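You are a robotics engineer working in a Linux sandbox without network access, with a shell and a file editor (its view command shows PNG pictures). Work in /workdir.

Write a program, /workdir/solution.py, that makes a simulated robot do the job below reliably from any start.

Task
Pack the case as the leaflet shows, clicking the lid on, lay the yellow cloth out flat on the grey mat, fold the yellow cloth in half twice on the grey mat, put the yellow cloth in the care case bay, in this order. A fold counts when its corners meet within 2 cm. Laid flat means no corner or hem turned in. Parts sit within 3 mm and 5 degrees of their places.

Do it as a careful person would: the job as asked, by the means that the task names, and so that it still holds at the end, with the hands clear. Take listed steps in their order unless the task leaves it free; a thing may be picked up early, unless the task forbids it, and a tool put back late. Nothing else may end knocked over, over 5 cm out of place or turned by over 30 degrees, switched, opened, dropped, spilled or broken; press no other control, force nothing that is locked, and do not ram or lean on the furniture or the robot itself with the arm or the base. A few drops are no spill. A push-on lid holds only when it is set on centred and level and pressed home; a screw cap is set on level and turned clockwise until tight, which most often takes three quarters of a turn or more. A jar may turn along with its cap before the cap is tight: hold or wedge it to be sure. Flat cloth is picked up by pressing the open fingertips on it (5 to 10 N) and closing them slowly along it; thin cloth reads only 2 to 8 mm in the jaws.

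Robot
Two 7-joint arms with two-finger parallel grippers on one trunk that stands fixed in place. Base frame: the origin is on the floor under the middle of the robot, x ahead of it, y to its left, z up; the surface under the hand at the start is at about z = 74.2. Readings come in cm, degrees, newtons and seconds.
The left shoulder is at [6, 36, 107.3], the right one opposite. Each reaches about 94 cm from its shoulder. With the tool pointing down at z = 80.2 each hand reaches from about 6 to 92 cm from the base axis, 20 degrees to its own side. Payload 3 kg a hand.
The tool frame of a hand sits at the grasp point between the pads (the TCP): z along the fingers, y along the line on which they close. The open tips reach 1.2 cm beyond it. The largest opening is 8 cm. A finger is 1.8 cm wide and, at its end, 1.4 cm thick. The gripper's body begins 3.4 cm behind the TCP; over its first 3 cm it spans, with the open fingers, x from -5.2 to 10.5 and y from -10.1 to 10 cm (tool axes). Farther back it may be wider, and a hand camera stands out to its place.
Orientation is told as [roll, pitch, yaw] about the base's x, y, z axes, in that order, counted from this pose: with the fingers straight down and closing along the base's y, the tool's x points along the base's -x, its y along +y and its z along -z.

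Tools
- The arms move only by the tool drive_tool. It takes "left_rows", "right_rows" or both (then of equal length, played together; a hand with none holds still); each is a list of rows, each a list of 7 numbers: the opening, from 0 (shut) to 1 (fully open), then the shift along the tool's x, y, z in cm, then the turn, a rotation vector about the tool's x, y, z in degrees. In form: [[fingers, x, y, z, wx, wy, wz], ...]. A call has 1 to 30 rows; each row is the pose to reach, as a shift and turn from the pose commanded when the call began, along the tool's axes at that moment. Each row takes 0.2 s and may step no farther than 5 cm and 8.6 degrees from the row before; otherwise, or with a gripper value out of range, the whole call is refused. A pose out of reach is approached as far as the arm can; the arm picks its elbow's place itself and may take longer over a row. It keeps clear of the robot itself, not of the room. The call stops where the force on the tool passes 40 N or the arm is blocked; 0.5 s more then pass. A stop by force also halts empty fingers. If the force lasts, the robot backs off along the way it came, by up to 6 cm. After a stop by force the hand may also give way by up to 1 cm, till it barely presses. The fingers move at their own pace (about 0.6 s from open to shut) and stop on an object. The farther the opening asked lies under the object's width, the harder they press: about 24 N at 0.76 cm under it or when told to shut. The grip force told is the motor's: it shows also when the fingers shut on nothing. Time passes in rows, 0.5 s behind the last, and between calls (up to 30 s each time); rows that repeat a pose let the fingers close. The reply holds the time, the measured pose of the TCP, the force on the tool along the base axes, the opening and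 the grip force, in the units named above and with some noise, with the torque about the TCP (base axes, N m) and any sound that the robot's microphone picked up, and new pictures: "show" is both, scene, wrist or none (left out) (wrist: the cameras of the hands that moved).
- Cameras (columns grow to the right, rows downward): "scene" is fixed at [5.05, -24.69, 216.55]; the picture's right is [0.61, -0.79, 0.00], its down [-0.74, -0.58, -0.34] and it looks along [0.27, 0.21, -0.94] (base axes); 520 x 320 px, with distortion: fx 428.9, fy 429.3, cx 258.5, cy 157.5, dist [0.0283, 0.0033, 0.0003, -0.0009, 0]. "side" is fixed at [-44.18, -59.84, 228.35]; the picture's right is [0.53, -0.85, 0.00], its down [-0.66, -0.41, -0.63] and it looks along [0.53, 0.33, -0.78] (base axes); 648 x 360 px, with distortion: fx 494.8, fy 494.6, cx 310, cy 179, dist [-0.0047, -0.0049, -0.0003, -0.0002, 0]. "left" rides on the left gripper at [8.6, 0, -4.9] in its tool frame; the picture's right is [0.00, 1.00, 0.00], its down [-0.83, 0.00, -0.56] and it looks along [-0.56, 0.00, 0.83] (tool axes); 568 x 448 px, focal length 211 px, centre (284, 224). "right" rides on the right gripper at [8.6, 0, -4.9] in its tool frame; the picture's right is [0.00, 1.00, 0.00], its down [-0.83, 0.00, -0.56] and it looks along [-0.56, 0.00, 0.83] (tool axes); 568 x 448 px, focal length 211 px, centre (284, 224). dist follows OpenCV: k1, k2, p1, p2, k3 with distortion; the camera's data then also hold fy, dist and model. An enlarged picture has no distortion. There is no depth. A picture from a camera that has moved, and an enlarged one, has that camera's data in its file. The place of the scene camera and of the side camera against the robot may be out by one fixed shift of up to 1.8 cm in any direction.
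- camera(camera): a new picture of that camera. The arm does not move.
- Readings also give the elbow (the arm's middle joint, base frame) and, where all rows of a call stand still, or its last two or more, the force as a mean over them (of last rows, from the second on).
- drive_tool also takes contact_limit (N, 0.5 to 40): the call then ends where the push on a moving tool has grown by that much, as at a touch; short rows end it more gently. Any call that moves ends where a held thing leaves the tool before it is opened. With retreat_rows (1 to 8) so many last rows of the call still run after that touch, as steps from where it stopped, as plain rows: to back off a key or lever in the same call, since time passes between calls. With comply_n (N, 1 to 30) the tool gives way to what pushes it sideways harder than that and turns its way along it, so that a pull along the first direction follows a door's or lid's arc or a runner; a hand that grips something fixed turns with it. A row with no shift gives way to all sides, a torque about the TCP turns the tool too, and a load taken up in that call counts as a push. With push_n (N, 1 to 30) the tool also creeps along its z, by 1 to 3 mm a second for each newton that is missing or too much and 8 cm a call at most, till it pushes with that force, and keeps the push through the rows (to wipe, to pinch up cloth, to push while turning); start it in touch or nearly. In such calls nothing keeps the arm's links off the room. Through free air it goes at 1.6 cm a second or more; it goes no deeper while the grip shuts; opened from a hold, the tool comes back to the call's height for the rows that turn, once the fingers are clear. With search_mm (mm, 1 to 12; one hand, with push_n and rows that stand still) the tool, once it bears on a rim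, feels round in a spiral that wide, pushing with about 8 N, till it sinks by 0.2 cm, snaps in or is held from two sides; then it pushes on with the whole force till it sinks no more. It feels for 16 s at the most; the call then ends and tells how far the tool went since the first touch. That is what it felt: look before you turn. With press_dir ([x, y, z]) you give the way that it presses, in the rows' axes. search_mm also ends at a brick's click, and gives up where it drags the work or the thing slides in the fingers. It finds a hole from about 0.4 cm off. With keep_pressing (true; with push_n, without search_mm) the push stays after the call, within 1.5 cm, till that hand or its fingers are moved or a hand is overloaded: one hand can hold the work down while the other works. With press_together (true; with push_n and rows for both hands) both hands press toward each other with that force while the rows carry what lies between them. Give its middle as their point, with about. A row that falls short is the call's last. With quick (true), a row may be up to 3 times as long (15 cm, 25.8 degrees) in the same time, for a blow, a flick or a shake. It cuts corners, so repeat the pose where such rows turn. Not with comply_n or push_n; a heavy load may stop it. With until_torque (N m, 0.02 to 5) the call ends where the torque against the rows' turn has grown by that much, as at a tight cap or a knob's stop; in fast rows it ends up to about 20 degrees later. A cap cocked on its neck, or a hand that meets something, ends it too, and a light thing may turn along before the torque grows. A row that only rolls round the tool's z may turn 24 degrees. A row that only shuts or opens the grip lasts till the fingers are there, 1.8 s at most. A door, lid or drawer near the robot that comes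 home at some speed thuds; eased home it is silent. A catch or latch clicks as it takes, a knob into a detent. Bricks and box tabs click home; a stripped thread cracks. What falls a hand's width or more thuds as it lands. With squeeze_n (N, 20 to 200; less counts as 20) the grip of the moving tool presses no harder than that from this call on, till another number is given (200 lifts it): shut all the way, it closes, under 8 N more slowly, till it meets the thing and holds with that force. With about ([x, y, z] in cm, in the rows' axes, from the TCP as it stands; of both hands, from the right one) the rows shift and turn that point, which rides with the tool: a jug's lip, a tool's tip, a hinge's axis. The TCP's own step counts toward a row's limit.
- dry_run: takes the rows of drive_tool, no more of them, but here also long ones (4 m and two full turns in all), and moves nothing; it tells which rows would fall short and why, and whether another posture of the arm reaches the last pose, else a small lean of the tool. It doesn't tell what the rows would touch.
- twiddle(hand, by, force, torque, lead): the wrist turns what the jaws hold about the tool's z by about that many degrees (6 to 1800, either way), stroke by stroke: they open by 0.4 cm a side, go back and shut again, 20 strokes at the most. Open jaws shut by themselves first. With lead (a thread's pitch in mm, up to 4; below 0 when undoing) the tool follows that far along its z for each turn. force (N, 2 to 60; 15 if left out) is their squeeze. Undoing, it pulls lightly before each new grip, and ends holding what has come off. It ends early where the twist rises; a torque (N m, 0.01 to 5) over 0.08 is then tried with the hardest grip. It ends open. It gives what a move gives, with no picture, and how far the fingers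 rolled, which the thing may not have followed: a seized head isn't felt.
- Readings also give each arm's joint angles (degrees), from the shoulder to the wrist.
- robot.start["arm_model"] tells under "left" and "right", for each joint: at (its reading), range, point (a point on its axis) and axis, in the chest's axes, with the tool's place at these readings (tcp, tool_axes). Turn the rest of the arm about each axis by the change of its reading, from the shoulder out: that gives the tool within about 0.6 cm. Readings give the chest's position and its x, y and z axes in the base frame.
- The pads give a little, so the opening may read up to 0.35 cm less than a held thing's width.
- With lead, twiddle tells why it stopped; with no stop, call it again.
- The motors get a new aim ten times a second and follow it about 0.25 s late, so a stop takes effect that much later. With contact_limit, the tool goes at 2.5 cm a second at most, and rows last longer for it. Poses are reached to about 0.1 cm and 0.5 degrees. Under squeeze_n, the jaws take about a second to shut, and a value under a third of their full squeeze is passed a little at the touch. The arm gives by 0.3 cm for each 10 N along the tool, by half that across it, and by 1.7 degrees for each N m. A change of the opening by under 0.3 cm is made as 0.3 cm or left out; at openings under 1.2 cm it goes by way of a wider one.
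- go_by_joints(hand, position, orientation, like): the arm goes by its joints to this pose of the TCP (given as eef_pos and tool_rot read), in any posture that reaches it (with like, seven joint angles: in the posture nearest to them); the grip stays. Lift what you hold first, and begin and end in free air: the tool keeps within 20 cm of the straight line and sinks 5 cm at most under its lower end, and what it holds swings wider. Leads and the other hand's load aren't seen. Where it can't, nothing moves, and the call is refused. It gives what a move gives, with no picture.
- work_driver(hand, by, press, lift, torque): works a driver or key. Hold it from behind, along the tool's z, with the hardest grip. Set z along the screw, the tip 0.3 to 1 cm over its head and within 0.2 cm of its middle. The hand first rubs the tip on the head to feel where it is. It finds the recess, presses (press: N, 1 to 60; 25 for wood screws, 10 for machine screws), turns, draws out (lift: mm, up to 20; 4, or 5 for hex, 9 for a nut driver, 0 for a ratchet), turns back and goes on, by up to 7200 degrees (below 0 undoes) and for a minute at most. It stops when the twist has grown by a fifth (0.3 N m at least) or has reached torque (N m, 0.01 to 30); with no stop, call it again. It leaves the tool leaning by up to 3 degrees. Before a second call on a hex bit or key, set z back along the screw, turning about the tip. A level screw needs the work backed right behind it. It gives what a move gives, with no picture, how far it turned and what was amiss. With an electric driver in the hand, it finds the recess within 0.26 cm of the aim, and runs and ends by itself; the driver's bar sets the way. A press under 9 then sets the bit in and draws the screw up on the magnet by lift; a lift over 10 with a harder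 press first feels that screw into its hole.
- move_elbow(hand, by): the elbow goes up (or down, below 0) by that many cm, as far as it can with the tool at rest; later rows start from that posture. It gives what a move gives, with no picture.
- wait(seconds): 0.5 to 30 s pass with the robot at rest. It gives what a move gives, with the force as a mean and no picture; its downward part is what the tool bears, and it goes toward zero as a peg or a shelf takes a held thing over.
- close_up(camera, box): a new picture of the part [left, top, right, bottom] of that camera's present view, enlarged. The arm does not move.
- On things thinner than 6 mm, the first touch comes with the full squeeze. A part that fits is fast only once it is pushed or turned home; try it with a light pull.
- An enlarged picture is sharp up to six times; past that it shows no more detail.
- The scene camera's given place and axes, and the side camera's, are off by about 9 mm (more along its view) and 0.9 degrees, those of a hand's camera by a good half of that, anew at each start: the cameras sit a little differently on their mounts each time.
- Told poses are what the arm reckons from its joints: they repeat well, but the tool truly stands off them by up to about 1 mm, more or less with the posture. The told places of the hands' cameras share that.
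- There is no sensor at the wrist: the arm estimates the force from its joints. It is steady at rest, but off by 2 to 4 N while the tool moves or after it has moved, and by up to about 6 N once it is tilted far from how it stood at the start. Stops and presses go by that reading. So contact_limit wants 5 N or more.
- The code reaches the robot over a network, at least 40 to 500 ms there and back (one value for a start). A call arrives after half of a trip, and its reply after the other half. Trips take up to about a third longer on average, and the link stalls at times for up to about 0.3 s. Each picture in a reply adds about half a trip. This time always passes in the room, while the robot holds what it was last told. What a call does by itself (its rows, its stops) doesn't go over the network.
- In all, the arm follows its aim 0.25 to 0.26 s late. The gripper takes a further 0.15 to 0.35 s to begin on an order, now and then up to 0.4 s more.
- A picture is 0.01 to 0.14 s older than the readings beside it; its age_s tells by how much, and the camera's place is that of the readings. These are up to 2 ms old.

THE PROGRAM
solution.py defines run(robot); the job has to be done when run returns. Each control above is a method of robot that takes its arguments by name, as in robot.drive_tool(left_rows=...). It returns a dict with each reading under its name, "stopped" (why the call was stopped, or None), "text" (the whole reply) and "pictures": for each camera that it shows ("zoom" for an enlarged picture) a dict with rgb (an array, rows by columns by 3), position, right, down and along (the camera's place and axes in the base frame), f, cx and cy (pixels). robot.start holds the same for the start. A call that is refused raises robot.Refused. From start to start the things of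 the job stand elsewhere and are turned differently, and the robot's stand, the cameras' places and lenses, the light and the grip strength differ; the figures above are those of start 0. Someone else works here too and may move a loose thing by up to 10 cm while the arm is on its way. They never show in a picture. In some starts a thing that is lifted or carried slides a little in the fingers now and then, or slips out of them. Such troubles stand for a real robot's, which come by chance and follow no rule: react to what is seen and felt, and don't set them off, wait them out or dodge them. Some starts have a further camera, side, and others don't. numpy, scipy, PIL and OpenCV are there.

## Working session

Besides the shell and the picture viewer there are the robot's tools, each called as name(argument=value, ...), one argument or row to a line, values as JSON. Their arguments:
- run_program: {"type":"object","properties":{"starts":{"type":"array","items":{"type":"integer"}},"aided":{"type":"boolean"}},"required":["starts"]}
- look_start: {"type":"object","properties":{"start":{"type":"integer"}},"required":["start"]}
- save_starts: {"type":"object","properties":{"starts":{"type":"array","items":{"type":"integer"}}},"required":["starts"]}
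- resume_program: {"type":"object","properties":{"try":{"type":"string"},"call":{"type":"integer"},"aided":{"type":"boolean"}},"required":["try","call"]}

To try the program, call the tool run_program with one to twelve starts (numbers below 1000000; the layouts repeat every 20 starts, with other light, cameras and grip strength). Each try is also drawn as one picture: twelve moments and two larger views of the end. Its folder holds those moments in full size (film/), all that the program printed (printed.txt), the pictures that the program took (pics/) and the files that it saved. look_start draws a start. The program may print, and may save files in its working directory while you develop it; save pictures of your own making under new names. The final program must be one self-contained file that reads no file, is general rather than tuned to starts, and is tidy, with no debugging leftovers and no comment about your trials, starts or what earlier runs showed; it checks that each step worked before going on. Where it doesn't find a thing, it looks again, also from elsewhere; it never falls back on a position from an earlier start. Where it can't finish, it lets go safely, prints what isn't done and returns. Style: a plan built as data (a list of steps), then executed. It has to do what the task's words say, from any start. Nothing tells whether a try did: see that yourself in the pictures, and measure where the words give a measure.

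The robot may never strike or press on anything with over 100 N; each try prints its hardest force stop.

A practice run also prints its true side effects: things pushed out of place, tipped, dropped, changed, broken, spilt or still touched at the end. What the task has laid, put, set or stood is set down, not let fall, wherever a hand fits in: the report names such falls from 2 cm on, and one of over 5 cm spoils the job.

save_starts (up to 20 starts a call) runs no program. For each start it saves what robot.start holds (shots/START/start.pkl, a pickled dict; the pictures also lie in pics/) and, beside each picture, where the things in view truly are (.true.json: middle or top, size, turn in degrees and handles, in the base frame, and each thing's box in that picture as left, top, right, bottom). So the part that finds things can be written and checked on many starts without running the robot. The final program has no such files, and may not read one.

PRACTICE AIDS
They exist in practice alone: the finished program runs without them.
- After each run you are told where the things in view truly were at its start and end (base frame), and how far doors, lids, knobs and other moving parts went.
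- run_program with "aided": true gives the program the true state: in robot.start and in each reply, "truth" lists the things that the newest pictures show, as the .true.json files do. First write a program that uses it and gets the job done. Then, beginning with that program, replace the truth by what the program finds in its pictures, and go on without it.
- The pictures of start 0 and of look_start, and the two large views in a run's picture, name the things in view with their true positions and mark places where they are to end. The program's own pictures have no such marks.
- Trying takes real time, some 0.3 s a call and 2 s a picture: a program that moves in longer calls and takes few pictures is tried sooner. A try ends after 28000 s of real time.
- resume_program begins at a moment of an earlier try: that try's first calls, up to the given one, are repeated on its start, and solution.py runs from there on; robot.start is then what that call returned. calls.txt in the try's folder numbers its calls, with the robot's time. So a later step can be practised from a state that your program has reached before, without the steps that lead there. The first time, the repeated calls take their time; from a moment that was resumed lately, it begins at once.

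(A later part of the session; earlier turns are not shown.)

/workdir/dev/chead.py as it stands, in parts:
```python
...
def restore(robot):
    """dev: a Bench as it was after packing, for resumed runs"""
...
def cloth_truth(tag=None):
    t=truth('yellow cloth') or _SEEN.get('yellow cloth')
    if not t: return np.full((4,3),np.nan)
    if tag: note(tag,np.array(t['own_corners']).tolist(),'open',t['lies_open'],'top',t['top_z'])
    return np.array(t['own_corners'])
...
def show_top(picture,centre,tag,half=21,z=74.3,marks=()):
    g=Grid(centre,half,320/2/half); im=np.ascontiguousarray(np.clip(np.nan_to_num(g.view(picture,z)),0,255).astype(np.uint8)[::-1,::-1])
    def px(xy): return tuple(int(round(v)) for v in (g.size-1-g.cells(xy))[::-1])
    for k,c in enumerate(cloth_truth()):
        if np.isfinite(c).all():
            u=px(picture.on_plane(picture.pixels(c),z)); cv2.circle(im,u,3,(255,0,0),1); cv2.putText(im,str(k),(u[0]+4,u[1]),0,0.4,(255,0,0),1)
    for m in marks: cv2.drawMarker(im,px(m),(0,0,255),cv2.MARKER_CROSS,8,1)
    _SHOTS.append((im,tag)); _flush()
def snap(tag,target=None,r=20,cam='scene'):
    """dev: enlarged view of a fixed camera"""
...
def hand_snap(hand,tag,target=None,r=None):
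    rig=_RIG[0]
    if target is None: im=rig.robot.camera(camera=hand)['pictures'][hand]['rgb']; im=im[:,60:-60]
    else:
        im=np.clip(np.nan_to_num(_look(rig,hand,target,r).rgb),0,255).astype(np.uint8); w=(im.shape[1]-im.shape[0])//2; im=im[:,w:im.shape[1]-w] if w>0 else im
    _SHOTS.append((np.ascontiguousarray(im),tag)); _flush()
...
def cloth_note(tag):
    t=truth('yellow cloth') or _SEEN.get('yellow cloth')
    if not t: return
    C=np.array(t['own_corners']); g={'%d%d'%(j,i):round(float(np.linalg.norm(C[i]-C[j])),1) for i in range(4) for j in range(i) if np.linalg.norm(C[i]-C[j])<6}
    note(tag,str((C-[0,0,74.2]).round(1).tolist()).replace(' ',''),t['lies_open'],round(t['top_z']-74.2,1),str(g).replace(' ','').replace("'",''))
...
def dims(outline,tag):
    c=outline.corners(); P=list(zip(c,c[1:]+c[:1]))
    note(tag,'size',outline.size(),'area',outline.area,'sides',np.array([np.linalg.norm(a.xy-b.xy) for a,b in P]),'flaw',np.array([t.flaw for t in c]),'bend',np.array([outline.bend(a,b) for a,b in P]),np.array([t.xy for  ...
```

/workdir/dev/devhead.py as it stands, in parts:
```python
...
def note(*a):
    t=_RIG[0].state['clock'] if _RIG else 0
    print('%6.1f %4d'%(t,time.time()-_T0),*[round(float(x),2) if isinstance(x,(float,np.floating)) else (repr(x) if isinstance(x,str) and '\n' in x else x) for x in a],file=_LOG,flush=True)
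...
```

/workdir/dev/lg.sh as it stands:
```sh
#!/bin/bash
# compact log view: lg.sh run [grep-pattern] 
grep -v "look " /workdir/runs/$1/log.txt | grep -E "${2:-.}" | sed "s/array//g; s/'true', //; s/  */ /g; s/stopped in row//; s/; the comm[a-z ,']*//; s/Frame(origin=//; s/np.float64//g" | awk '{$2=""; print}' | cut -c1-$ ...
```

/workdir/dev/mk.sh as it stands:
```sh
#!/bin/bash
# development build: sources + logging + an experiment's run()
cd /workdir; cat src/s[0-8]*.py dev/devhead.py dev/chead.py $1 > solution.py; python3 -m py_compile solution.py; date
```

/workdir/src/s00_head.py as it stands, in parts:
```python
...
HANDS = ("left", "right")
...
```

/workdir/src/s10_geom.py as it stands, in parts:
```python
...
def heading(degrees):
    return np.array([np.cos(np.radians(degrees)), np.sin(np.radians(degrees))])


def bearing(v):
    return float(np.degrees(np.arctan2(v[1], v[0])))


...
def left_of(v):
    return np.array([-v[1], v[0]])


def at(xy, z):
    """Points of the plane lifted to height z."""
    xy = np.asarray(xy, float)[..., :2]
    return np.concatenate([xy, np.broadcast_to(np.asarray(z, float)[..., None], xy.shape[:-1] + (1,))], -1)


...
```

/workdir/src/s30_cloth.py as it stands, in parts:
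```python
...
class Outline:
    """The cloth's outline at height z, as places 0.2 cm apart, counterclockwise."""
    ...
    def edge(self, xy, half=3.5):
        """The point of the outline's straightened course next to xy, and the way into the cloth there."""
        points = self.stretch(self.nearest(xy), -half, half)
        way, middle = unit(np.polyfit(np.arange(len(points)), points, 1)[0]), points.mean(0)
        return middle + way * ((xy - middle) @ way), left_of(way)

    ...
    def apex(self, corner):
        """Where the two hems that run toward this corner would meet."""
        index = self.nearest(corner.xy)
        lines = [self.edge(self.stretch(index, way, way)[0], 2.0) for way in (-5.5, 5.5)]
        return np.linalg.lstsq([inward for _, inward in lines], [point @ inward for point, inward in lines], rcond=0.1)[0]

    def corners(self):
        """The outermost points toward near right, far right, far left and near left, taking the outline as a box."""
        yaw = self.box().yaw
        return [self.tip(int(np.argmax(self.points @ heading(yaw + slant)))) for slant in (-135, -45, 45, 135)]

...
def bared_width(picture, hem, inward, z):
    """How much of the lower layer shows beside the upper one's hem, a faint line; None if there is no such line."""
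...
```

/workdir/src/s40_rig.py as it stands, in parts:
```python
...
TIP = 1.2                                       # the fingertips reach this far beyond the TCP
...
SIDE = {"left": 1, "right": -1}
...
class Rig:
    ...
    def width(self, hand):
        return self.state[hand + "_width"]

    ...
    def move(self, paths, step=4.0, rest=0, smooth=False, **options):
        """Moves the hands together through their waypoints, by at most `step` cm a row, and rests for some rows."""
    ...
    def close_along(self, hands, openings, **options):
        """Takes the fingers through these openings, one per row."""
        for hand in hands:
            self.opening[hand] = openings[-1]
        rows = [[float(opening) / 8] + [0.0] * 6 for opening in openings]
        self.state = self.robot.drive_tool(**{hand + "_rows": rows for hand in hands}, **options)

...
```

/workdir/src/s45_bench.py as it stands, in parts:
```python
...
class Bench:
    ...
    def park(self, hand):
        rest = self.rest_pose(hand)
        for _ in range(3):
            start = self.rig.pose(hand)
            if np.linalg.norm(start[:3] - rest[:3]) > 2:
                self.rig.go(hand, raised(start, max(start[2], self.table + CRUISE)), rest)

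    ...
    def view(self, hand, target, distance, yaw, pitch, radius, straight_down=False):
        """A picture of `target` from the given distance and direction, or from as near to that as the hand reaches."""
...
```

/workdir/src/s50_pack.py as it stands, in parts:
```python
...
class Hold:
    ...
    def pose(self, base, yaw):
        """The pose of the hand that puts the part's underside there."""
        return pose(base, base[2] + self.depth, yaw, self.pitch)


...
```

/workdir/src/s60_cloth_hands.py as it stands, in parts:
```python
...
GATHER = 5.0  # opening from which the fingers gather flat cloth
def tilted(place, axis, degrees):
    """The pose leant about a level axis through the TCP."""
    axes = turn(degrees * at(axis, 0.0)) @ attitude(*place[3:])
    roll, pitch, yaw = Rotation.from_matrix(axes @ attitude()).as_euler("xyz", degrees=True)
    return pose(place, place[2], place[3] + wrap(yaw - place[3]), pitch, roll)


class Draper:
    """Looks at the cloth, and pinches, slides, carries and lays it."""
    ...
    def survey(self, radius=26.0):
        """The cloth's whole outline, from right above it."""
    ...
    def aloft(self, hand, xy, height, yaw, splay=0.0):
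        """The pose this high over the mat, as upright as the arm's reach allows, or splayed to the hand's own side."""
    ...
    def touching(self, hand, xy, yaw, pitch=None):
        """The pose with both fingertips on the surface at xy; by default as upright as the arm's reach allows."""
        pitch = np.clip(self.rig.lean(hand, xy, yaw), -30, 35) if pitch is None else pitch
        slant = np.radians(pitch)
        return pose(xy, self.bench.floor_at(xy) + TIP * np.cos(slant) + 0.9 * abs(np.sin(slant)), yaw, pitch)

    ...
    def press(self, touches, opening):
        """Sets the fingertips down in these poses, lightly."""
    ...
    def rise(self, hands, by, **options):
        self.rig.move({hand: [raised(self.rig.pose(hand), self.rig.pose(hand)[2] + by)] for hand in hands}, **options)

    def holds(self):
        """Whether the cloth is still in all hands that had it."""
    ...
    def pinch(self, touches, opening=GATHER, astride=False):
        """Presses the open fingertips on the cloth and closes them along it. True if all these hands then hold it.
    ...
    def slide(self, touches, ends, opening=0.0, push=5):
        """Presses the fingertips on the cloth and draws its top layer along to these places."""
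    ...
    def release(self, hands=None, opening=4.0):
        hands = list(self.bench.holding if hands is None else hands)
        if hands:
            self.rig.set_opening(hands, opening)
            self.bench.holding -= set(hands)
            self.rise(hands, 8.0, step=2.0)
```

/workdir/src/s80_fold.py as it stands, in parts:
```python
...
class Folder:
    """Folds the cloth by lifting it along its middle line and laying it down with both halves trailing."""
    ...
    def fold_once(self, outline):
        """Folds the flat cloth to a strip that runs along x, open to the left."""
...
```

resume_program(
  try="066_start9",
  call=367,
  aided=true,
)

```text
start 9: the program ran to its end; ended at 894 s after 65 calls; force stops 0; side effects: none; picture: runs/071_start9/film.png
truly, at the start (base frame, cm): polish bottle middle [40.4, 23.8, 78.4], turned 100.0 degrees; wax tin middle [47.0, 28.5, 75.8], turned -73.0 degrees; rouge stick middle [34.4, 29.4, 77.0], turned -168.0 degrees; wax brush middle [43.3, 14.0, 77.8], turned 32.0 degrees; red lid middle [34.7, 15.5, 74.6], turned -28.0 degrees; yellow cloth middle [60.4, 25.2, 75.9], its own corners [[56.3, 37.2, 74.6], [55.5, 27.4, 74.9], [69.6, 20.4, 74.1], [68.9, 21.9, 74.1]], 23% lying open; grey mat top [51.0, -8.5, 74.2], turned -90.0 degrees; care case bay top [44.1, -41.0, 74.6], turned -90.0 degrees; leaflet middle [79.9, -34.2, 87.3], turned -104.0 degrees; pine care case middle [48.0, -41.0, 75.7], turned -90.0 degrees
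truly, at the end (base frame, cm): polish bottle middle [58.0, -32.4, 78.9], turned 100.0 degrees; wax tin middle [58.1, -38.9, 76.4], turned 67.0 degrees; rouge stick middle [58.0, -45.0, 77.6], turned -169.0 degrees; wax brush middle [58.0, -49.9, 78.4], turned 31.0 degrees; red lid middle [58.1, -38.9, 77.9], turned -48.0 degrees; yellow cloth middle [51.2, -5.4, 74.5], its own corners [[37.9, 2.5, 74.3], [39.2, 0.6, 75.9], [64.5, 1.6, 74.4], [64.3, 2.0, 74.3]], 50% lying open; grey mat top [51.0, -8.5, 74.2], turned -90.0 degrees; care case bay top [44.1, -41.0, 74.6], turned -90.0 degrees; pine care case middle [48.0, -41.0, 75.7], turned -90.0 degrees; leaflet middle [79.9, -34.2, 87.3], turned -104.0 degrees
```

```bash
cd /workdir; dev/lg.sh 071_start9 . 200 | sed -n '/STRIP/,$p'
```

```text
825.1  STRIP size [30.2 14.99] area 439.51 sides [29.9 14.01 28.94 14.3 ] flaw [0.23 0.55 0.53 0.54] bend [0.12 0.38 0.77 0.23] [[36.3, -12.8], [66.2, -12.9], [65.6, 1.1], [36.7, 1.5]]
825.1  STRIP [[36.3,1.7,0.1],[37.2,0.8,1.6],[65.6,1.5,0.1],[65.6,1.4,0.1]] 0.52 1.6 {01:2.0,23:0.1}
833.6  line 1.09 1.56
833.6  hem [51.14 1.92] None
839.2  press ('l', ([ 51.14, 1.64, -89.35, -30. ]), ([ 0.04, -0.14, 0.18]), (1.7))
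842.0  TRIAL 30 0.1 7 moved [ 0.2 1.2 -1.1 -0.5]
846.1  undone [[36.5,1.8,0.1],[37.8,1.0,1.6],[64.8,1.9,0.1],[65.2,1.7,0.1]] 0.5 1.6 {01:2.1,23:0.4}
848.9  line 1.24 1.96
848.9  hem [51.14 1.75] None
853.7  press ('l', ([ 51.17, -0.85, -89.35, 0. ]), ([ 0.02, -0.08, 0.23]), (4.5))
856.1  slid [[36.5,1.8,0.1],[37.8,0.5,1.7],[65.3,1.3,0.3],[65.2,1.6,0.1]] 0.52 1.7 {01:2.4,23:0.4}
858.1  line 2.67 0.16
858.1  hem [51.13 1.25] None
863.7  press ('l', ([ 51.14, 0.92, -89.35, -30. ]), ([ 0.13, -0.12, 0.19]), (3.4))
866.6  TRIAL 30 0.15 7 moved [ 0.9 1. -1.2 -0.4]
870.0  undone [[37.4,2.3,0.1],[38.9,0.9,1.6],[64.6,1.6,0.3],[64.7,1.9,0.1]] 0.51 1.6 {01:2.5,23:0.4}
872.8  line 4.52 0.26
872.8  hem [51.13 1.19] 0.26
877.7  press ('l', ([ 51.16, -1.41, -89.35, 0. ]), ([0.06, 0. , 0.22]), (4.5))
879.9  slid [[37.4,2.3,0.1],[39.0,0.7,1.7],[64.7,1.5,0.4],[64.7,1.9,0.2]] 0.51 1.7 {01:2.8,23:0.4}
881.9  line 6.66 0.64
881.9  hem [51.13 1.12] 0.64
887.5  press ('l', ([ 51.13, 0.79, -89.35, -30. ]), ([ 0.1 , -0.22, 0.17]), (4.9))
890.2  TRIAL 30 0.15 7 moved [ 1. 0.7 -0.9 -0.9]
893.8  undone [[37.9,2.5,0.1],[39.2,0.6,1.7],[64.5,1.6,0.2],[64.3,2.0,0.1]] 0.5 1.8 {01:2.8,23:0.5}
```

View /workdir/runs/071_start9/shots.png

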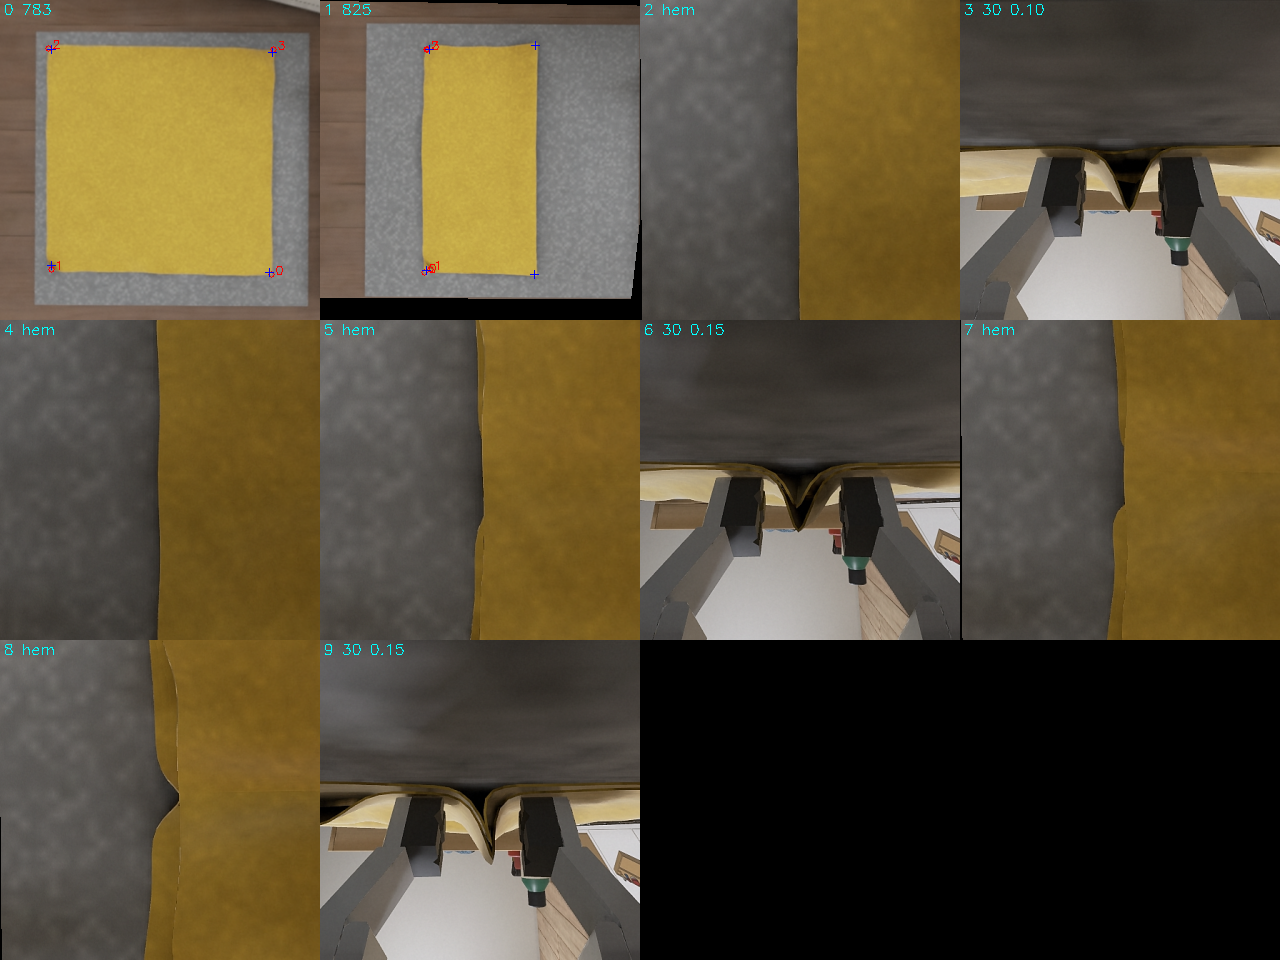

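```bash
cd /workdir; cat > dev/c7.py <<'E'
TRY='066_start9'
def run(robot):
    bench=restore(robot); dr=Draper(bench); f=Folder(dr); rig=bench.rig; dr.last_seen=bench.mat.origin
    o=dr.survey(); f.fold_once(o); o=dr.survey(20); dims(o,'STRIP')
    nr,fr,fl,nl=(c.xy for c in o.corners()); hem,inward=o.edge((nl+fl)/2); z=bench.mat_top+.15; yaw=bearing(inward)
    back,across=o.edge((nr+fr)/2)
    bench.park('right')
    def measure(hem):
        p=bench.view('left',at(hem,z),13,yaw,10,6,straight_down=True); hem=Outline(p,hem,z,8).edge(hem)[0]
        show_top(p,hem,'hem',5); b=bared_width(p,hem,inward,z); note('hem',hem,b); return hem,b
    hem,b=measure(hem); start=hem+2.6*inward
    dr.slide({'left':dr.touching('left',start,yaw)},{'left':start+1.1*inward},GATHER); cloth_note('slid')
    hem,b=measure(hem)
    S={'left':30,'right':30}; heel={h:0.9*np.cos(np.radians(s))-TIP*np.sin(np.radians(s)) for h,s in S.items()}
    dr.pinch({'left':dr.touching('left',hem+(.15+heel['left'])*inward,yaw,-S['left']),'right':dr.touching('right',back+(.5+heel['right'])*across,bearing(across),-S['right'])})
    def snaps(tag,r=6,dz=1):
        for h in HANDS: hand_snap(h,h[0]+' '+tag,rig.pose(h)[:3]-[0,0,dz],r)
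    snaps('pinched')
    way=heading(0); yaws={'left':-90,'right':90}
    apart=(rig.pose('left')-rig.pose('right'))[:2]; off=left_of(way)*np.linalg.norm(apart)/2
    end=np.array([min(bench.mat.origin[0]+13,65),bench.mat.origin[1]+3])
    def st(short,h,roll=0.): return {hand:tilted(dr.aloft(hand,end-short*way+SIDE[hand]*off,h,yaws[hand],S[hand]),left_of(way),roll) for hand in HANDS}
    def path(P,step=2.):
        Q=[st(*p) for p in P]; r=rig.move({h:[s[h] for s in Q] for h in HANDS},step=step,smooth=True,rest=2); return r
    def arc(tow,roll=0,low=2.4,L=14.2,a0=0): return [(L*(1-np.sin(np.radians(a)))+tow*(1-a/90),low+(L-low)*np.cos(np.radians(a)),roll*a/90) for a in (0,15,30,45,60,75,90)]
    T=[('arc6',arc(6),2.),('arc6 roll20',arc(6,20,3.4),2.),('arc6',arc(6),2.)]
    path([(14,10)])
    for k,(name,P,step) in enumerate(T):
        path([(P[0][0],18.2)],3.); cloth_note('   hung')
        if k==0:
            for h in HANDS: hand_snap(h,h[0]+' hung')
        path(P,step); cloth_note('LAID '+name); note([rig.width(h) for h in HANDS])
        if k==0:
            for h in HANDS: hand_snap(h,h[0]+' laid')
        if not dr.holds(): return
        if k<len(T)-1: path([(6,11)],3.)
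    dr.release(); dr.last_seen=end-7*way
    o=dr.survey(14); dims(o,'PACKET')
E
dev/mk.sh dev/c7.py
```

```text
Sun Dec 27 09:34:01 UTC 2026
```

resume_program(
  try="066_start9",
  call=367,
  aided=true,
)

```text
start 9: the program ran to its end; ended at 900 s after 61 calls; force stops 0; side effects: none; picture: runs/072_start9/film.png
truly, at the start (base frame, cm): polish bottle middle [40.4, 23.8, 78.4], turned 100.0 degrees; wax tin middle [47.0, 28.5, 75.8], turned -73.0 degrees; rouge stick middle [34.4, 29.4, 77.0], turned -168.0 degrees; wax brush middle [43.3, 14.0, 77.8], turned 32.0 degrees; red lid middle [34.7, 15.5, 74.6], turned -28.0 degrees; yellow cloth middle [60.4, 25.2, 75.9], its own corners [[56.3, 37.2, 74.6], [55.5, 27.4, 74.9], [69.6, 20.4, 74.1], [68.9, 21.9, 74.1]], 23% lying open; grey mat top [51.0, -8.5, 74.2], turned -90.0 degrees; care case bay top [44.1, -41.0, 74.6], turned -90.0 degrees; leaflet middle [79.9, -34.2, 87.3], turned -104.0 degrees; pine care case middle [48.0, -41.0, 75.7], turned -90.0 degrees
truly, at the end (base frame, cm): polish bottle middle [58.0, -32.4, 78.9], turned 100.0 degrees; wax tin middle [58.1, -38.9, 76.4], turned 67.0 degrees; rouge stick middle [58.0, -45.0, 77.6], turned -169.0 degrees; wax brush middle [58.0, -49.9, 78.4], turned 31.0 degrees; red lid middle [58.1, -38.9, 77.9], turned -48.0 degrees; yellow cloth middle [56.9, -9.5, 75.0], its own corners [[46.8, -16.9, 75.4], [52.9, -0.1, 75.7], [52.8, 2.1, 74.4], [50.6, -13.9, 74.3]], 33% lying open; grey mat top [51.0, -8.5, 74.2], turned -90.0 degrees; care case bay top [44.1, -41.0, 74.6], turned -90.0 degrees; leaflet middle [79.9, -34.2, 87.3], turned -104.0 degrees
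```

```bash
cd /workdir; dev/lg.sh 072_start9 . 200 | sed -n '/STRIP/,$p'
```

```text
824.3  STRIP size [30.37 14.89] area 435.46 sides [30.1 13.8 29.02 14.13] flaw [0.48 0.75 0.89 0.79] bend [0.16 0.4 0.8 0.18] [[36.1, -12.8], [66.2, -12.9], [65.5, 0.9], [36.5, 1.3]]
824.3  STRIP [[36.2,1.5,0.1],[37.3,0.8,1.6],[65.4,1.3,0.3],[65.4,1.3,0.3]] 0.51 1.6 {01:2.0,23:0.0}
832.8  line 1.08 1.2
832.8  hem [51.02 1.87] None
837.7  press ('l', ([ 50.99, -0.73, -90.78, 0. ]), ([-0.01, -0.05, 0.24]), (3.9))
840.1  slid [[36.2,1.5,0.1],[37.5,0.2,1.7],[65.4,1.0,0.3],[65.4,1.3,0.1]] 0.53 1.7 {01:2.4,23:0.4}
842.1  line 6.24 0.3
842.1  hem [51.01 1.25] 0.3
851.7  press ('l', ([ 51.01, 0.92, -90.78, -30. ]), ([ 0.07, -0.24, 0.17]), (4.4)) ('r', ([ 51.12, -12.18, 89.7 , -30. ]), ([0.05, 0.14, 0.12]), (4.6))
858.4  pinch [('left', 0.23), ('right', 0.18)]
858.4  pinched [[36.8,-0.1,0.1],[40.1,-0.7,1.6],[63.4,1.0,0.6],[65.3,0.5,0.6]] 0.46 2.8 {01:3.7,23:2.0}
863.5  hung [[39.3,-9.8,0.1],[40.8,-1.0,4.9],[43.7,-0.2,3.9],[47.4,-8.6,0.1]] 0.13 18.6 {12:3.2}
868.5  LAID arc6 [[45.6,-12.3,0.1],[52.0,-0.8,1.5],[51.9,1.2,0.1],[48.9,-10.8,0.1]] 0.3 4.9 {12:2.4,03:3.6}
868.5  [0.23, 0.18]
874.1  hung [[41.4,-12.0,0.1],[41.6,-0.9,4.7],[44.3,0.3,4.0],[48.3,-11.6,0.5]] 0.12 18.6 {12:3.0}
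878.7  LAID arc6 roll20 [[45.6,-15.1,0.1],[52.3,-0.5,1.5],[52.8,1.9,0.2],[51.5,-13.2,0.1]] 0.32 4.0 {12:2.8}
878.7  [0.23, 0.18]
883.9  hung [[43.4,-16.0,0.1],[41.2,-0.9,4.9],[44.2,0.4,4.1],[47.9,-11.9,0.7]] 0.13 18.6 {12:3.4}
888.5  LAID arc6 [[47.1,-16.9,1.0],[52.9,-0.1,1.6],[52.8,2.0,0.4],[50.6,-13.8,0.1]] 0.3 3.6 {12:2.4,03:4.8}
888.5  [0.25, 0.18]
899.7  PACKET size [15.63 24.56] area 284.28 sides [ 6.95 25.19 13.76 20.05] flaw [0.85 1.07 0.26 0.9 ] bend [0.56 5.4 0.35 1.84] [[46.7, -17.0], [52.7, -20.6], [66.8, 0.2], [53.1, 2.0]]
899.7  PACKET [[46.8,-16.9,1.2],[52.9,-0.1,1.5],[52.8,2.1,0.2],[50.6,-13.9,0.1]] 0.33 4.0 {12:2.6,03:5.0}
```

View /workdir/runs/072_start9/shots.png

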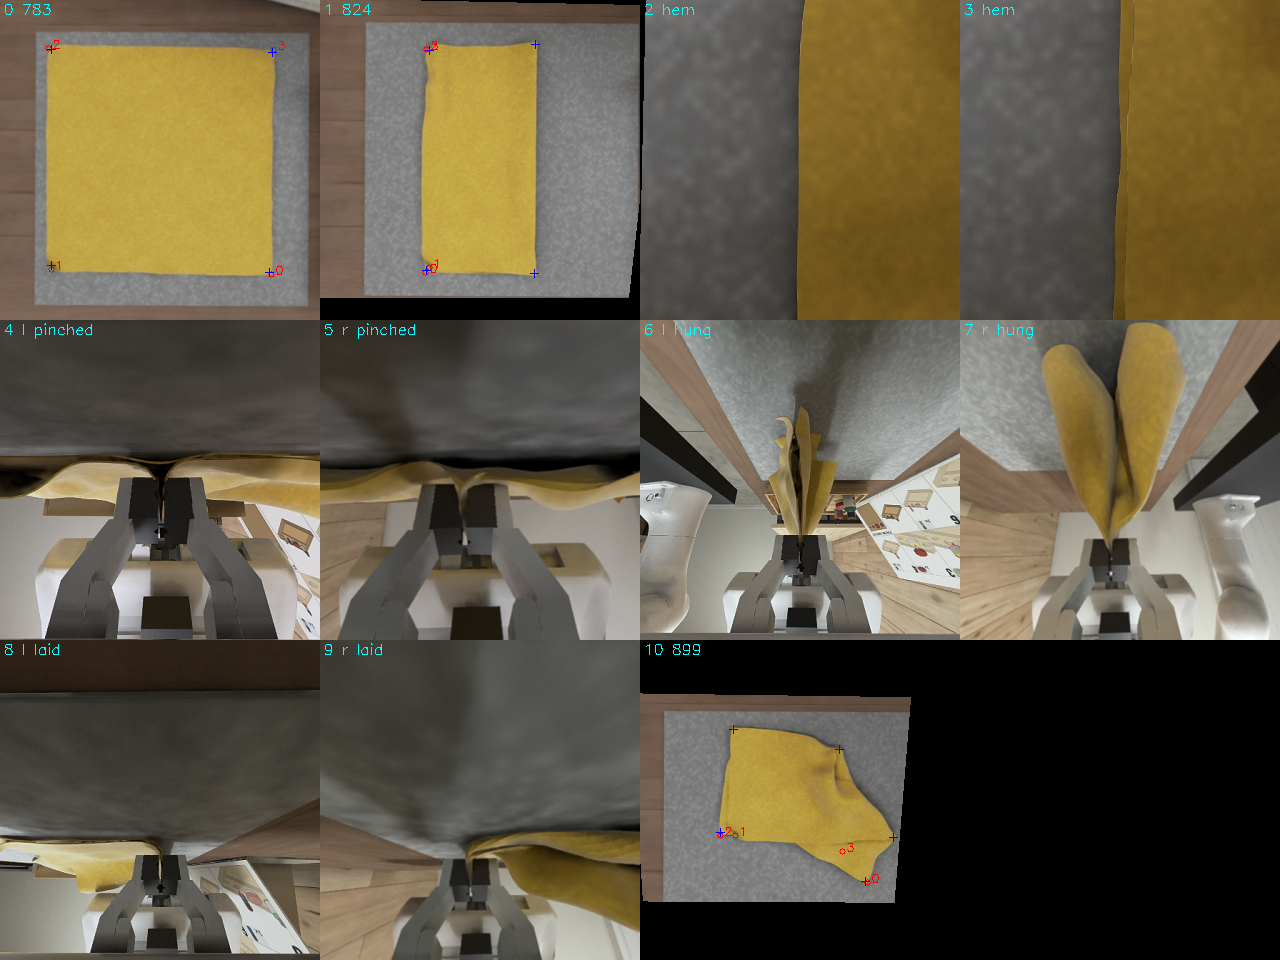

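```bash
cd /workdir; sed -i "s/start+1.1\*inward/start+1.45*inward/; s/S={'left':30,'right':30}/S={'left':28,'right':15}/; s/hem+(.15+heel/hem+(.05+heel/" dev/c7.py; python3 - <<'E'
s=open('/workdir/dev/c7.py').read()
s=s.replace("    path([(14,10)])\n","    dr.rise(HANDS,4.,step=2.,rest=1); snaps('tent',8,3); cloth_note('tent')\n    path([(14,10)])\n")
open('/workdir/dev/c7.py','w').write(s)
E
dev/mk.sh dev/c7.py
```

```text
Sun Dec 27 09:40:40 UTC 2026
```

resume_program(
  try="066_start9",
  call=367,
  aided=true,
)

```text
start 9: the program ran to its end; ended at 904 s after 64 calls; force stops 0; side effects: none; picture: runs/073_start9/film.png
truly, at the start (base frame, cm): polish bottle middle [40.4, 23.8, 78.4], turned 100.0 degrees; wax tin middle [47.0, 28.5, 75.8], turned -73.0 degrees; rouge stick middle [34.4, 29.4, 77.0], turned -168.0 degrees; wax brush middle [43.3, 14.0, 77.8], turned 32.0 degrees; red lid middle [34.7, 15.5, 74.6], turned -28.0 degrees; yellow cloth middle [60.4, 25.2, 75.9], its own corners [[56.3, 37.2, 74.6], [55.5, 27.4, 74.9], [69.6, 20.4, 74.1], [68.9, 21.9, 74.1]], 23% lying open; grey mat top [51.0, -8.5, 74.2], turned -90.0 degrees; care case bay top [44.1, -41.0, 74.6], turned -90.0 degrees; leaflet middle [79.9, -34.2, 87.3], turned -104.0 degrees; pine care case middle [48.0, -41.0, 75.7], turned -90.0 degrees
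truly, at the end (base frame, cm): polish bottle middle [58.0, -32.4, 78.9], turned 100.0 degrees; wax tin middle [58.1, -38.9, 76.4], turned 67.0 degrees; rouge stick middle [58.0, -45.0, 77.6], turned -169.0 degrees; wax brush middle [58.0, -49.9, 78.4], turned 31.0 degrees; red lid middle [58.1, -38.9, 77.9], turned -48.0 degrees; yellow cloth middle [58.7, -6.3, 74.7], its own corners [[51.4, 0.8, 74.4], [52.4, -0.9, 76.1], [53.2, 0.4, 74.3], [51.4, -0.2, 74.4]], 25% lying open; grey mat top [51.0, -8.5, 74.2], turned -90.0 degrees; care case bay top [44.1, -41.0, 74.6], turned -90.0 degrees; leaflet middle [79.9, -34.2, 87.3], turned -104.0 degrees
```

```bash
cd /workdir; dev/lg.sh 073_start9 . 200 | sed -n '/STRIP/,$p'
```

```text
824.5  STRIP size [30.11 14.9 ] area 438.71 sides [29.97 14.01 28.94 14.21] flaw [0.22 0.58 0.72 0.43] bend [0.23 0.44 0.59 0.22] [[36.1, -12.5], [66.1, -12.9], [65.6, 1.1], [36.6, 1.7]]
824.5  STRIP [[36.2,1.7,0.1],[37.3,0.8,1.7],[65.7,1.4,0.1],[65.4,1.4,0.1]] 0.52 1.7 {01:2.1,23:0.3}
833.8  line 1.15 0.26
833.8  hem [51.1 1.85] None
838.7  press ('l', ([ 51.08, -0.75, -90.45, 0. ]), ([ 0.08, -0.06, 0.21]), (4.5))
841.1  slid [[36.2,1.7,0.1],[37.7,0.1,1.7],[65.4,1.0,0.3],[65.4,1.4,0.1]] 0.53 1.7 {01:2.7,23:0.4}
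843.1  line 6.92 0.88
843.1  hem [51.09 1.43] 0.88
853.4  press ('l', ([ 51.09, 1.15, -90.45, -28. ]), ([ 0.03, -0.19, 0.13]), (4.6)) ('r', ([ 51.12, -11.76, 89.78, -15. ]), ([0.01, 0.05, 0.15]), (5.1))
860.9  pinch [('left', 0.37), ('right', 0.18)]
860.9  pinched [[38.5,1.7,0.1],[39.5,-0.5,1.7],[63.6,1.0,0.7],[63.7,1.7,0.4]] 0.44 2.9 {01:2.9,23:0.8}
862.4  tent [[39.6,1.5,0.1],[40.6,-0.7,1.7],[61.9,1.1,0.7],[62.2,1.7,0.4]] 0.41 6.9 {01:2.9,23:0.7}
867.2  hung [[42.6,1.0,3.9],[41.4,-1.0,5.2],[44.9,0.3,4.6],[45.0,0.5,3.9]] 0.09 18.8 {01:2.7,02:2.5,12:3.8,03:2.5,13:4.1,23:0.7}
872.2  LAID arc6 [[51.3,1.2,0.1],[52.3,-0.7,1.8],[53.3,0.6,0.1],[51.3,0.0,0.1]] 0.25 3.5 {01:2.7,02:2.1,12:2.4,03:1.2,13:2.1,23:2.1}
872.2  [0.38, 0.18]
877.8  hung [[41.8,0.9,4.0],[40.9,-0.9,5.4],[44.1,0.5,4.5],[43.9,0.7,3.8]] 0.09 18.9 {01:2.5,02:2.4,12:3.6,03:2.1,13:3.8,23:0.8}
882.4  LAID arc6 roll20 [[50.9,1.1,0.3],[52.0,-0.7,1.9],[52.9,0.7,0.1],[50.9,0.2,0.2]] 0.24 4.0 {01:2.6,02:2.0,12:2.5,03:0.9,13:2.2,23:2.1}
882.4  [0.37, 0.18]
887.6  hung [[42.0,0.9,4.0],[41.0,-0.9,5.4],[44.2,0.5,4.5],[43.9,0.7,3.7]] 0.09 18.9 {01:2.5,02:2.3,12:3.6,03:1.9,13:3.7,23:0.9}
892.2  LAID arc6 [[51.4,1.0,0.1],[52.5,-0.7,1.8],[53.3,0.4,0.1],[51.4,0.0,0.1]] 0.25 3.6 {01:2.6,02:2.0,12:2.2,03:1.0,13:2.1,23:1.9}
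892.2  [0.38, 0.18]
903.5  PACKET size [15.07 14.95] area 208.07 sides [12.48 13.22 14.48 14.29] flaw [0.64 3.4 0.61 0.38] bend [0.69 1.17 0.35 0.25] [[51.2, -13.6], [63.7, -13.1], [66.2, -0.1], [51.7, 0.7]]
903.5  PACKET [[51.4,0.8,0.2],[52.4,-0.9,1.9],[53.2,0.4,0.1],[51.4,-0.2,0.2]] 0.25 3.2 {01:2.6,02:1.8,12:2.4,03:1.0,13:2.1,23:1.9}
```

View /workdir/runs/073_start9/shots.png

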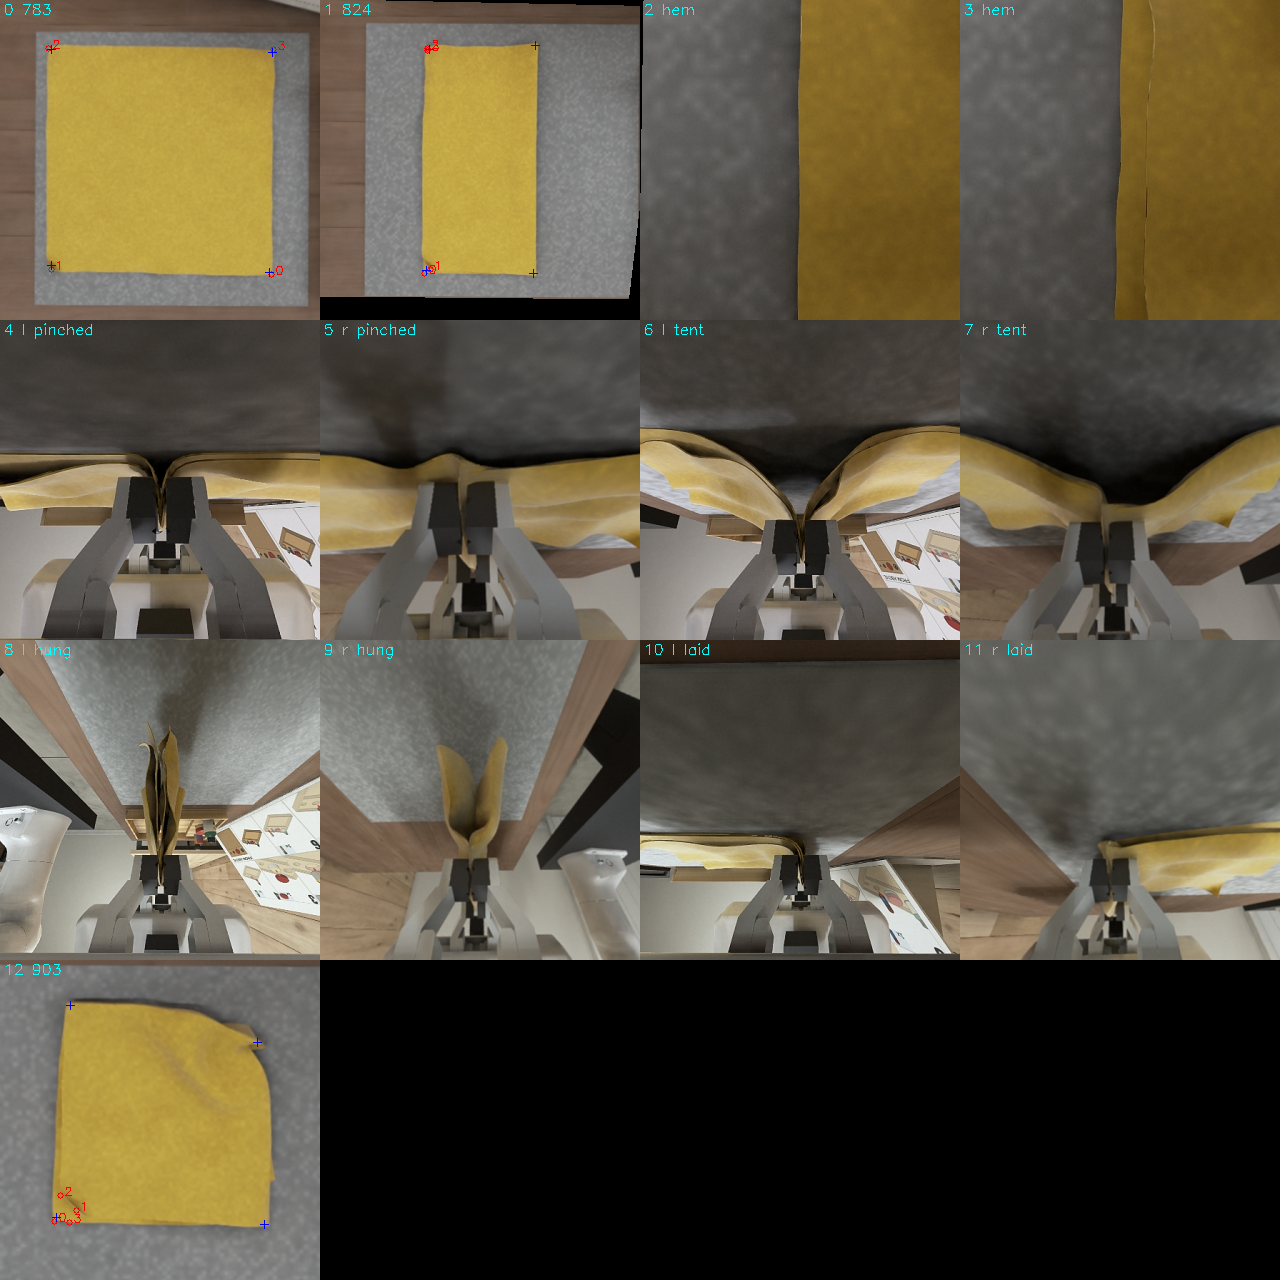

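```bash
cd /workdir; cat > dev/c8.py <<'E'
TRY='066_start9'
def run(robot):
    bench=restore(robot); dr=Draper(bench); f=Folder(dr); rig=bench.rig; dr.last_seen=bench.mat.origin
    o=dr.survey(); f.fold_once(o); o=dr.survey(20); dims(o,'STRIP')
    nr,fr,fl,nl=o.corners(); A,B=o.apex(fl),o.apex(nl); note(A,B); T=bench.mat_top
    bench.park('right')
    d=2.2; xy=A-d*heading(45)
    t=dr.touching('left',xy,-135,-28)
    if not dr.pinch({'left':t},2*d+2.2,True): return
    hand_snap('left','pinched',rig.pose('left')[:3]-[0,0,1],6)
    s=rig.pose('left'); e=B-(d+1.2)*heading(135)
    P=[]
    for a in np.arange(15,181,15):
        u=(1-np.cos(np.radians(a)))/2; k=a/180
        P.append(pose(s[:2]+(e-s[:2])*u,T+2.2+9.0*np.sin(np.radians(a)),-135-90*k,-28+73*k))
    for i in (3,6,9,12):
        rig.move({'left':P[i-3:i]},step=2.,smooth=True,rest=1); cloth_note('arc%d'%i); snap('arc%d'%i,at((A+B)/2-[0,6],T+3),19)
    hand_snap('left','laid')
    rig.close_along(['left'],np.linspace(.8,4,5)); cloth_note('opened')
    dr.release(); dr.last_seen=B+[7,-7]
    o=dr.survey(14); dims(o,'PACKET')
E
dev/mk.sh dev/c8.py
```

```text
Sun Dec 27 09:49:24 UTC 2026
```

resume_program(
  try="066_start9",
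  call=367,
  aided=true,
)

```text
start 9: the program ran to its end; ended at 890 s after 52 calls; force stops 0; side effects: none; picture: runs/074_start9/film.png
truly, at the start (base frame, cm): polish bottle middle [40.4, 23.8, 78.4], turned 100.0 degrees; wax tin middle [47.0, 28.5, 75.8], turned -73.0 degrees; rouge stick middle [34.4, 29.4, 77.0], turned -168.0 degrees; wax brush middle [43.3, 14.0, 77.8], turned 32.0 degrees; red lid middle [34.7, 15.5, 74.6], turned -28.0 degrees; yellow cloth middle [60.4, 25.2, 75.9], its own corners [[56.3, 37.2, 74.6], [55.5, 27.4, 74.9], [69.6, 20.4, 74.1], [68.9, 21.9, 74.1]], 23% lying open; grey mat top [51.0, -8.5, 74.2], turned -90.0 degrees; care case bay top [44.1, -41.0, 74.6], turned -90.0 degrees; leaflet middle [79.9, -34.2, 87.3], turned -104.0 degrees; pine care case middle [48.0, -41.0, 75.7], turned -90.0 degrees
truly, at the end (base frame, cm): polish bottle middle [58.0, -32.4, 78.9], turned 100.0 degrees; wax tin middle [58.1, -38.9, 76.4], turned 67.0 degrees; rouge stick middle [58.0, -45.0, 77.6], turned -169.0 degrees; wax brush middle [58.0, -49.9, 78.4], turned 31.0 degrees; red lid middle [58.1, -38.9, 77.9], turned -48.0 degrees; yellow cloth middle [42.4, -3.8, 75.0], its own corners [[37.6, 2.3, 74.3], [38.5, 1.8, 75.6], [33.0, 3.7, 77.3], [39.8, 1.4, 78.2]], 24% lying open; grey mat top [51.0, -8.5, 74.2], turned -90.0 degrees; care case bay top [44.1, -41.0, 74.6], turned -90.0 degrees
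```

```bash
cd /workdir; dev/lg.sh 074_start9 . 200 | sed -n '/STRIP/,$p'
```

```text
823.5  STRIP size [30.11 14.93] area 440.53 sides [29.73 14.18 28.99 14.41] flaw [0.29 0.42 0.62 0.52] bend [0.1 0.41 0.58 0.26] [[36.3, -12.8], [66.0, -13.0], [65.6, 1.2], [36.6, 1.6]]
823.5  STRIP [[36.3,1.8,0.1],[37.2,0.8,1.6],[65.7,1.5,0.2],[65.5,1.4,0.1]] 0.52 1.6 {01:2.0,23:0.2}
823.5  [65.68 1.59] [36.27 1.69]
837.8  press ('l', ([ 64.13, 0.03, -135. , -28. ]), ([-0.15, -0.16, -0. ]), (2.9))
846.3  pinch [('left', 0.22)]
846.3  pinched [[37.6,2.3,0.1],[39.1,1.5,1.6],[65.4,1.4,3.4],[65.0,1.8,0.6]] 0.46 3.4 {01:2.3,23:2.9}
848.8  arc3 [[37.6,2.3,0.1],[39.1,1.4,1.7],[61.8,0.4,10.4],[62.2,1.4,7.8]] 0.41 10.4 {01:2.4,23:2.8}
851.5  arc6 [[37.6,2.3,0.1],[39.1,1.3,1.7],[52.2,-0.5,13.3],[53.4,0.4,11.4]] 0.29 13.3 {01:2.4,23:2.4}
854.0  arc9 [[37.6,2.3,0.1],[39.1,1.3,1.7],[42.6,-0.7,11.0],[44.5,-0.5,9.5]] 0.22 11.0 {01:2.4,23:2.4}
857.9  arc12 [[37.6,2.3,0.1],[38.6,1.6,1.4],[38.2,-0.3,5.0],[40.4,-1.1,4.0]] 0.22 5.0 {01:1.8,02:5.6,12:4.1,03:5.9,13:4.2,23:2.5}
876.1  opened [[37.6,2.3,0.1],[38.6,1.7,1.4],[40.1,-2.9,5.1],[39.7,-2.0,4.5]] 0.22 5.1 {01:1.7,13:5.0,23:1.2}
889.9  PACKET size [18.12 15.77] area 198.11 sides [10.49 14.43 17.82 16.95] flaw [0.23 0.82 0.26 6.47] bend [0.23 0.53 2.03 2.32] [[37.1, -12.1], [47.6, -12.6], [50.3, 1.6], [32.6, 4.2]]
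889.9  PACKET [[37.6,2.3,0.1],[38.5,1.8,1.4],[33.0,3.7,3.1],[39.8,1.4,4.0]] 0.24 4.2 {01:1.7,02:5.7,03:4.6,13:2.9}
```

View /workdir/runs/074_start9/shots.png

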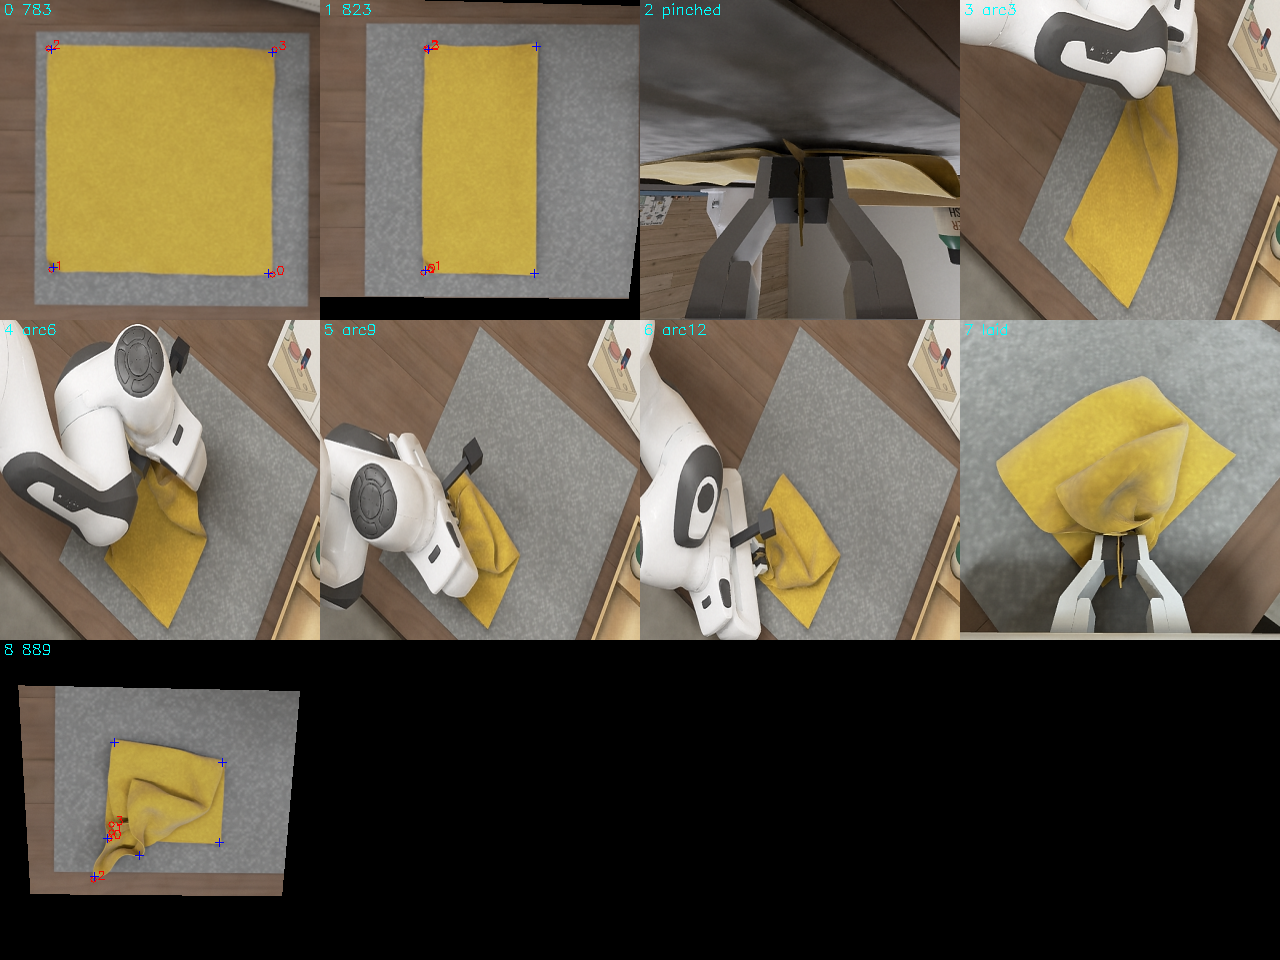

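```bash
cd /workdir; cat > dev/c9.py <<'E'
TRY='066_start9'
def run(robot):
    bench=restore(robot); dr=Draper(bench); f=Folder(dr); rig=bench.rig; dr.last_seen=bench.mat.origin
    o=dr.survey(); f.fold_once(o); o=dr.survey(20); dims(o,'STRIP')
    nr,fr,fl,nl=(c.xy for c in o.corners()); back,across=o.edge((nr+fr)/2); z=bench.mat_top+.25; yaw=bearing(across)
    bench.park('left')
    def trial(dx,splay,cover):
        xy=back+[dx,0]; p=bench.view('right',at(xy,z),13,yaw,10,6,straight_down=True); xy=Outline(p,xy,z,8).edge(xy)[0]
        heel=0.9*np.cos(np.radians(splay))-TIP*np.sin(np.radians(splay))
        C0=cloth_truth(); t=dr.touching('right',xy+(cover+heel)*across,yaw,-splay)
        dr.press({'right':t},GATHER); hand_snap('right','%d %.2f'%(splay,cover),rig.pose('right')[:3]-[0,0,1],5)
        rig.close_along(['right'],[*np.linspace(5,1.6,7),1.6,1.6],push_n=7)
        C1=cloth_truth(); note('TRIAL',xy,splay,cover,'moved',(C1-C0)[:,0]); hand_snap('right','%d %.2f'%(splay,cover),rig.pose('right')[:3]-[0,0,1],5)
        rig.close_along(['right'],[*np.linspace(1.6,5.3,6),5.3,5.3],push_n=7); dr.rise(['right'],6.,step=2.5); cloth_note('  undone')
    trial(0,15,-0.4); trial(-7.35,28,-0.1); trial(7.35,5,-0.9); trial(0,28,-0.5)
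E
dev/mk.sh dev/c9.py
```

```text
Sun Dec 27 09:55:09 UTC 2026
```

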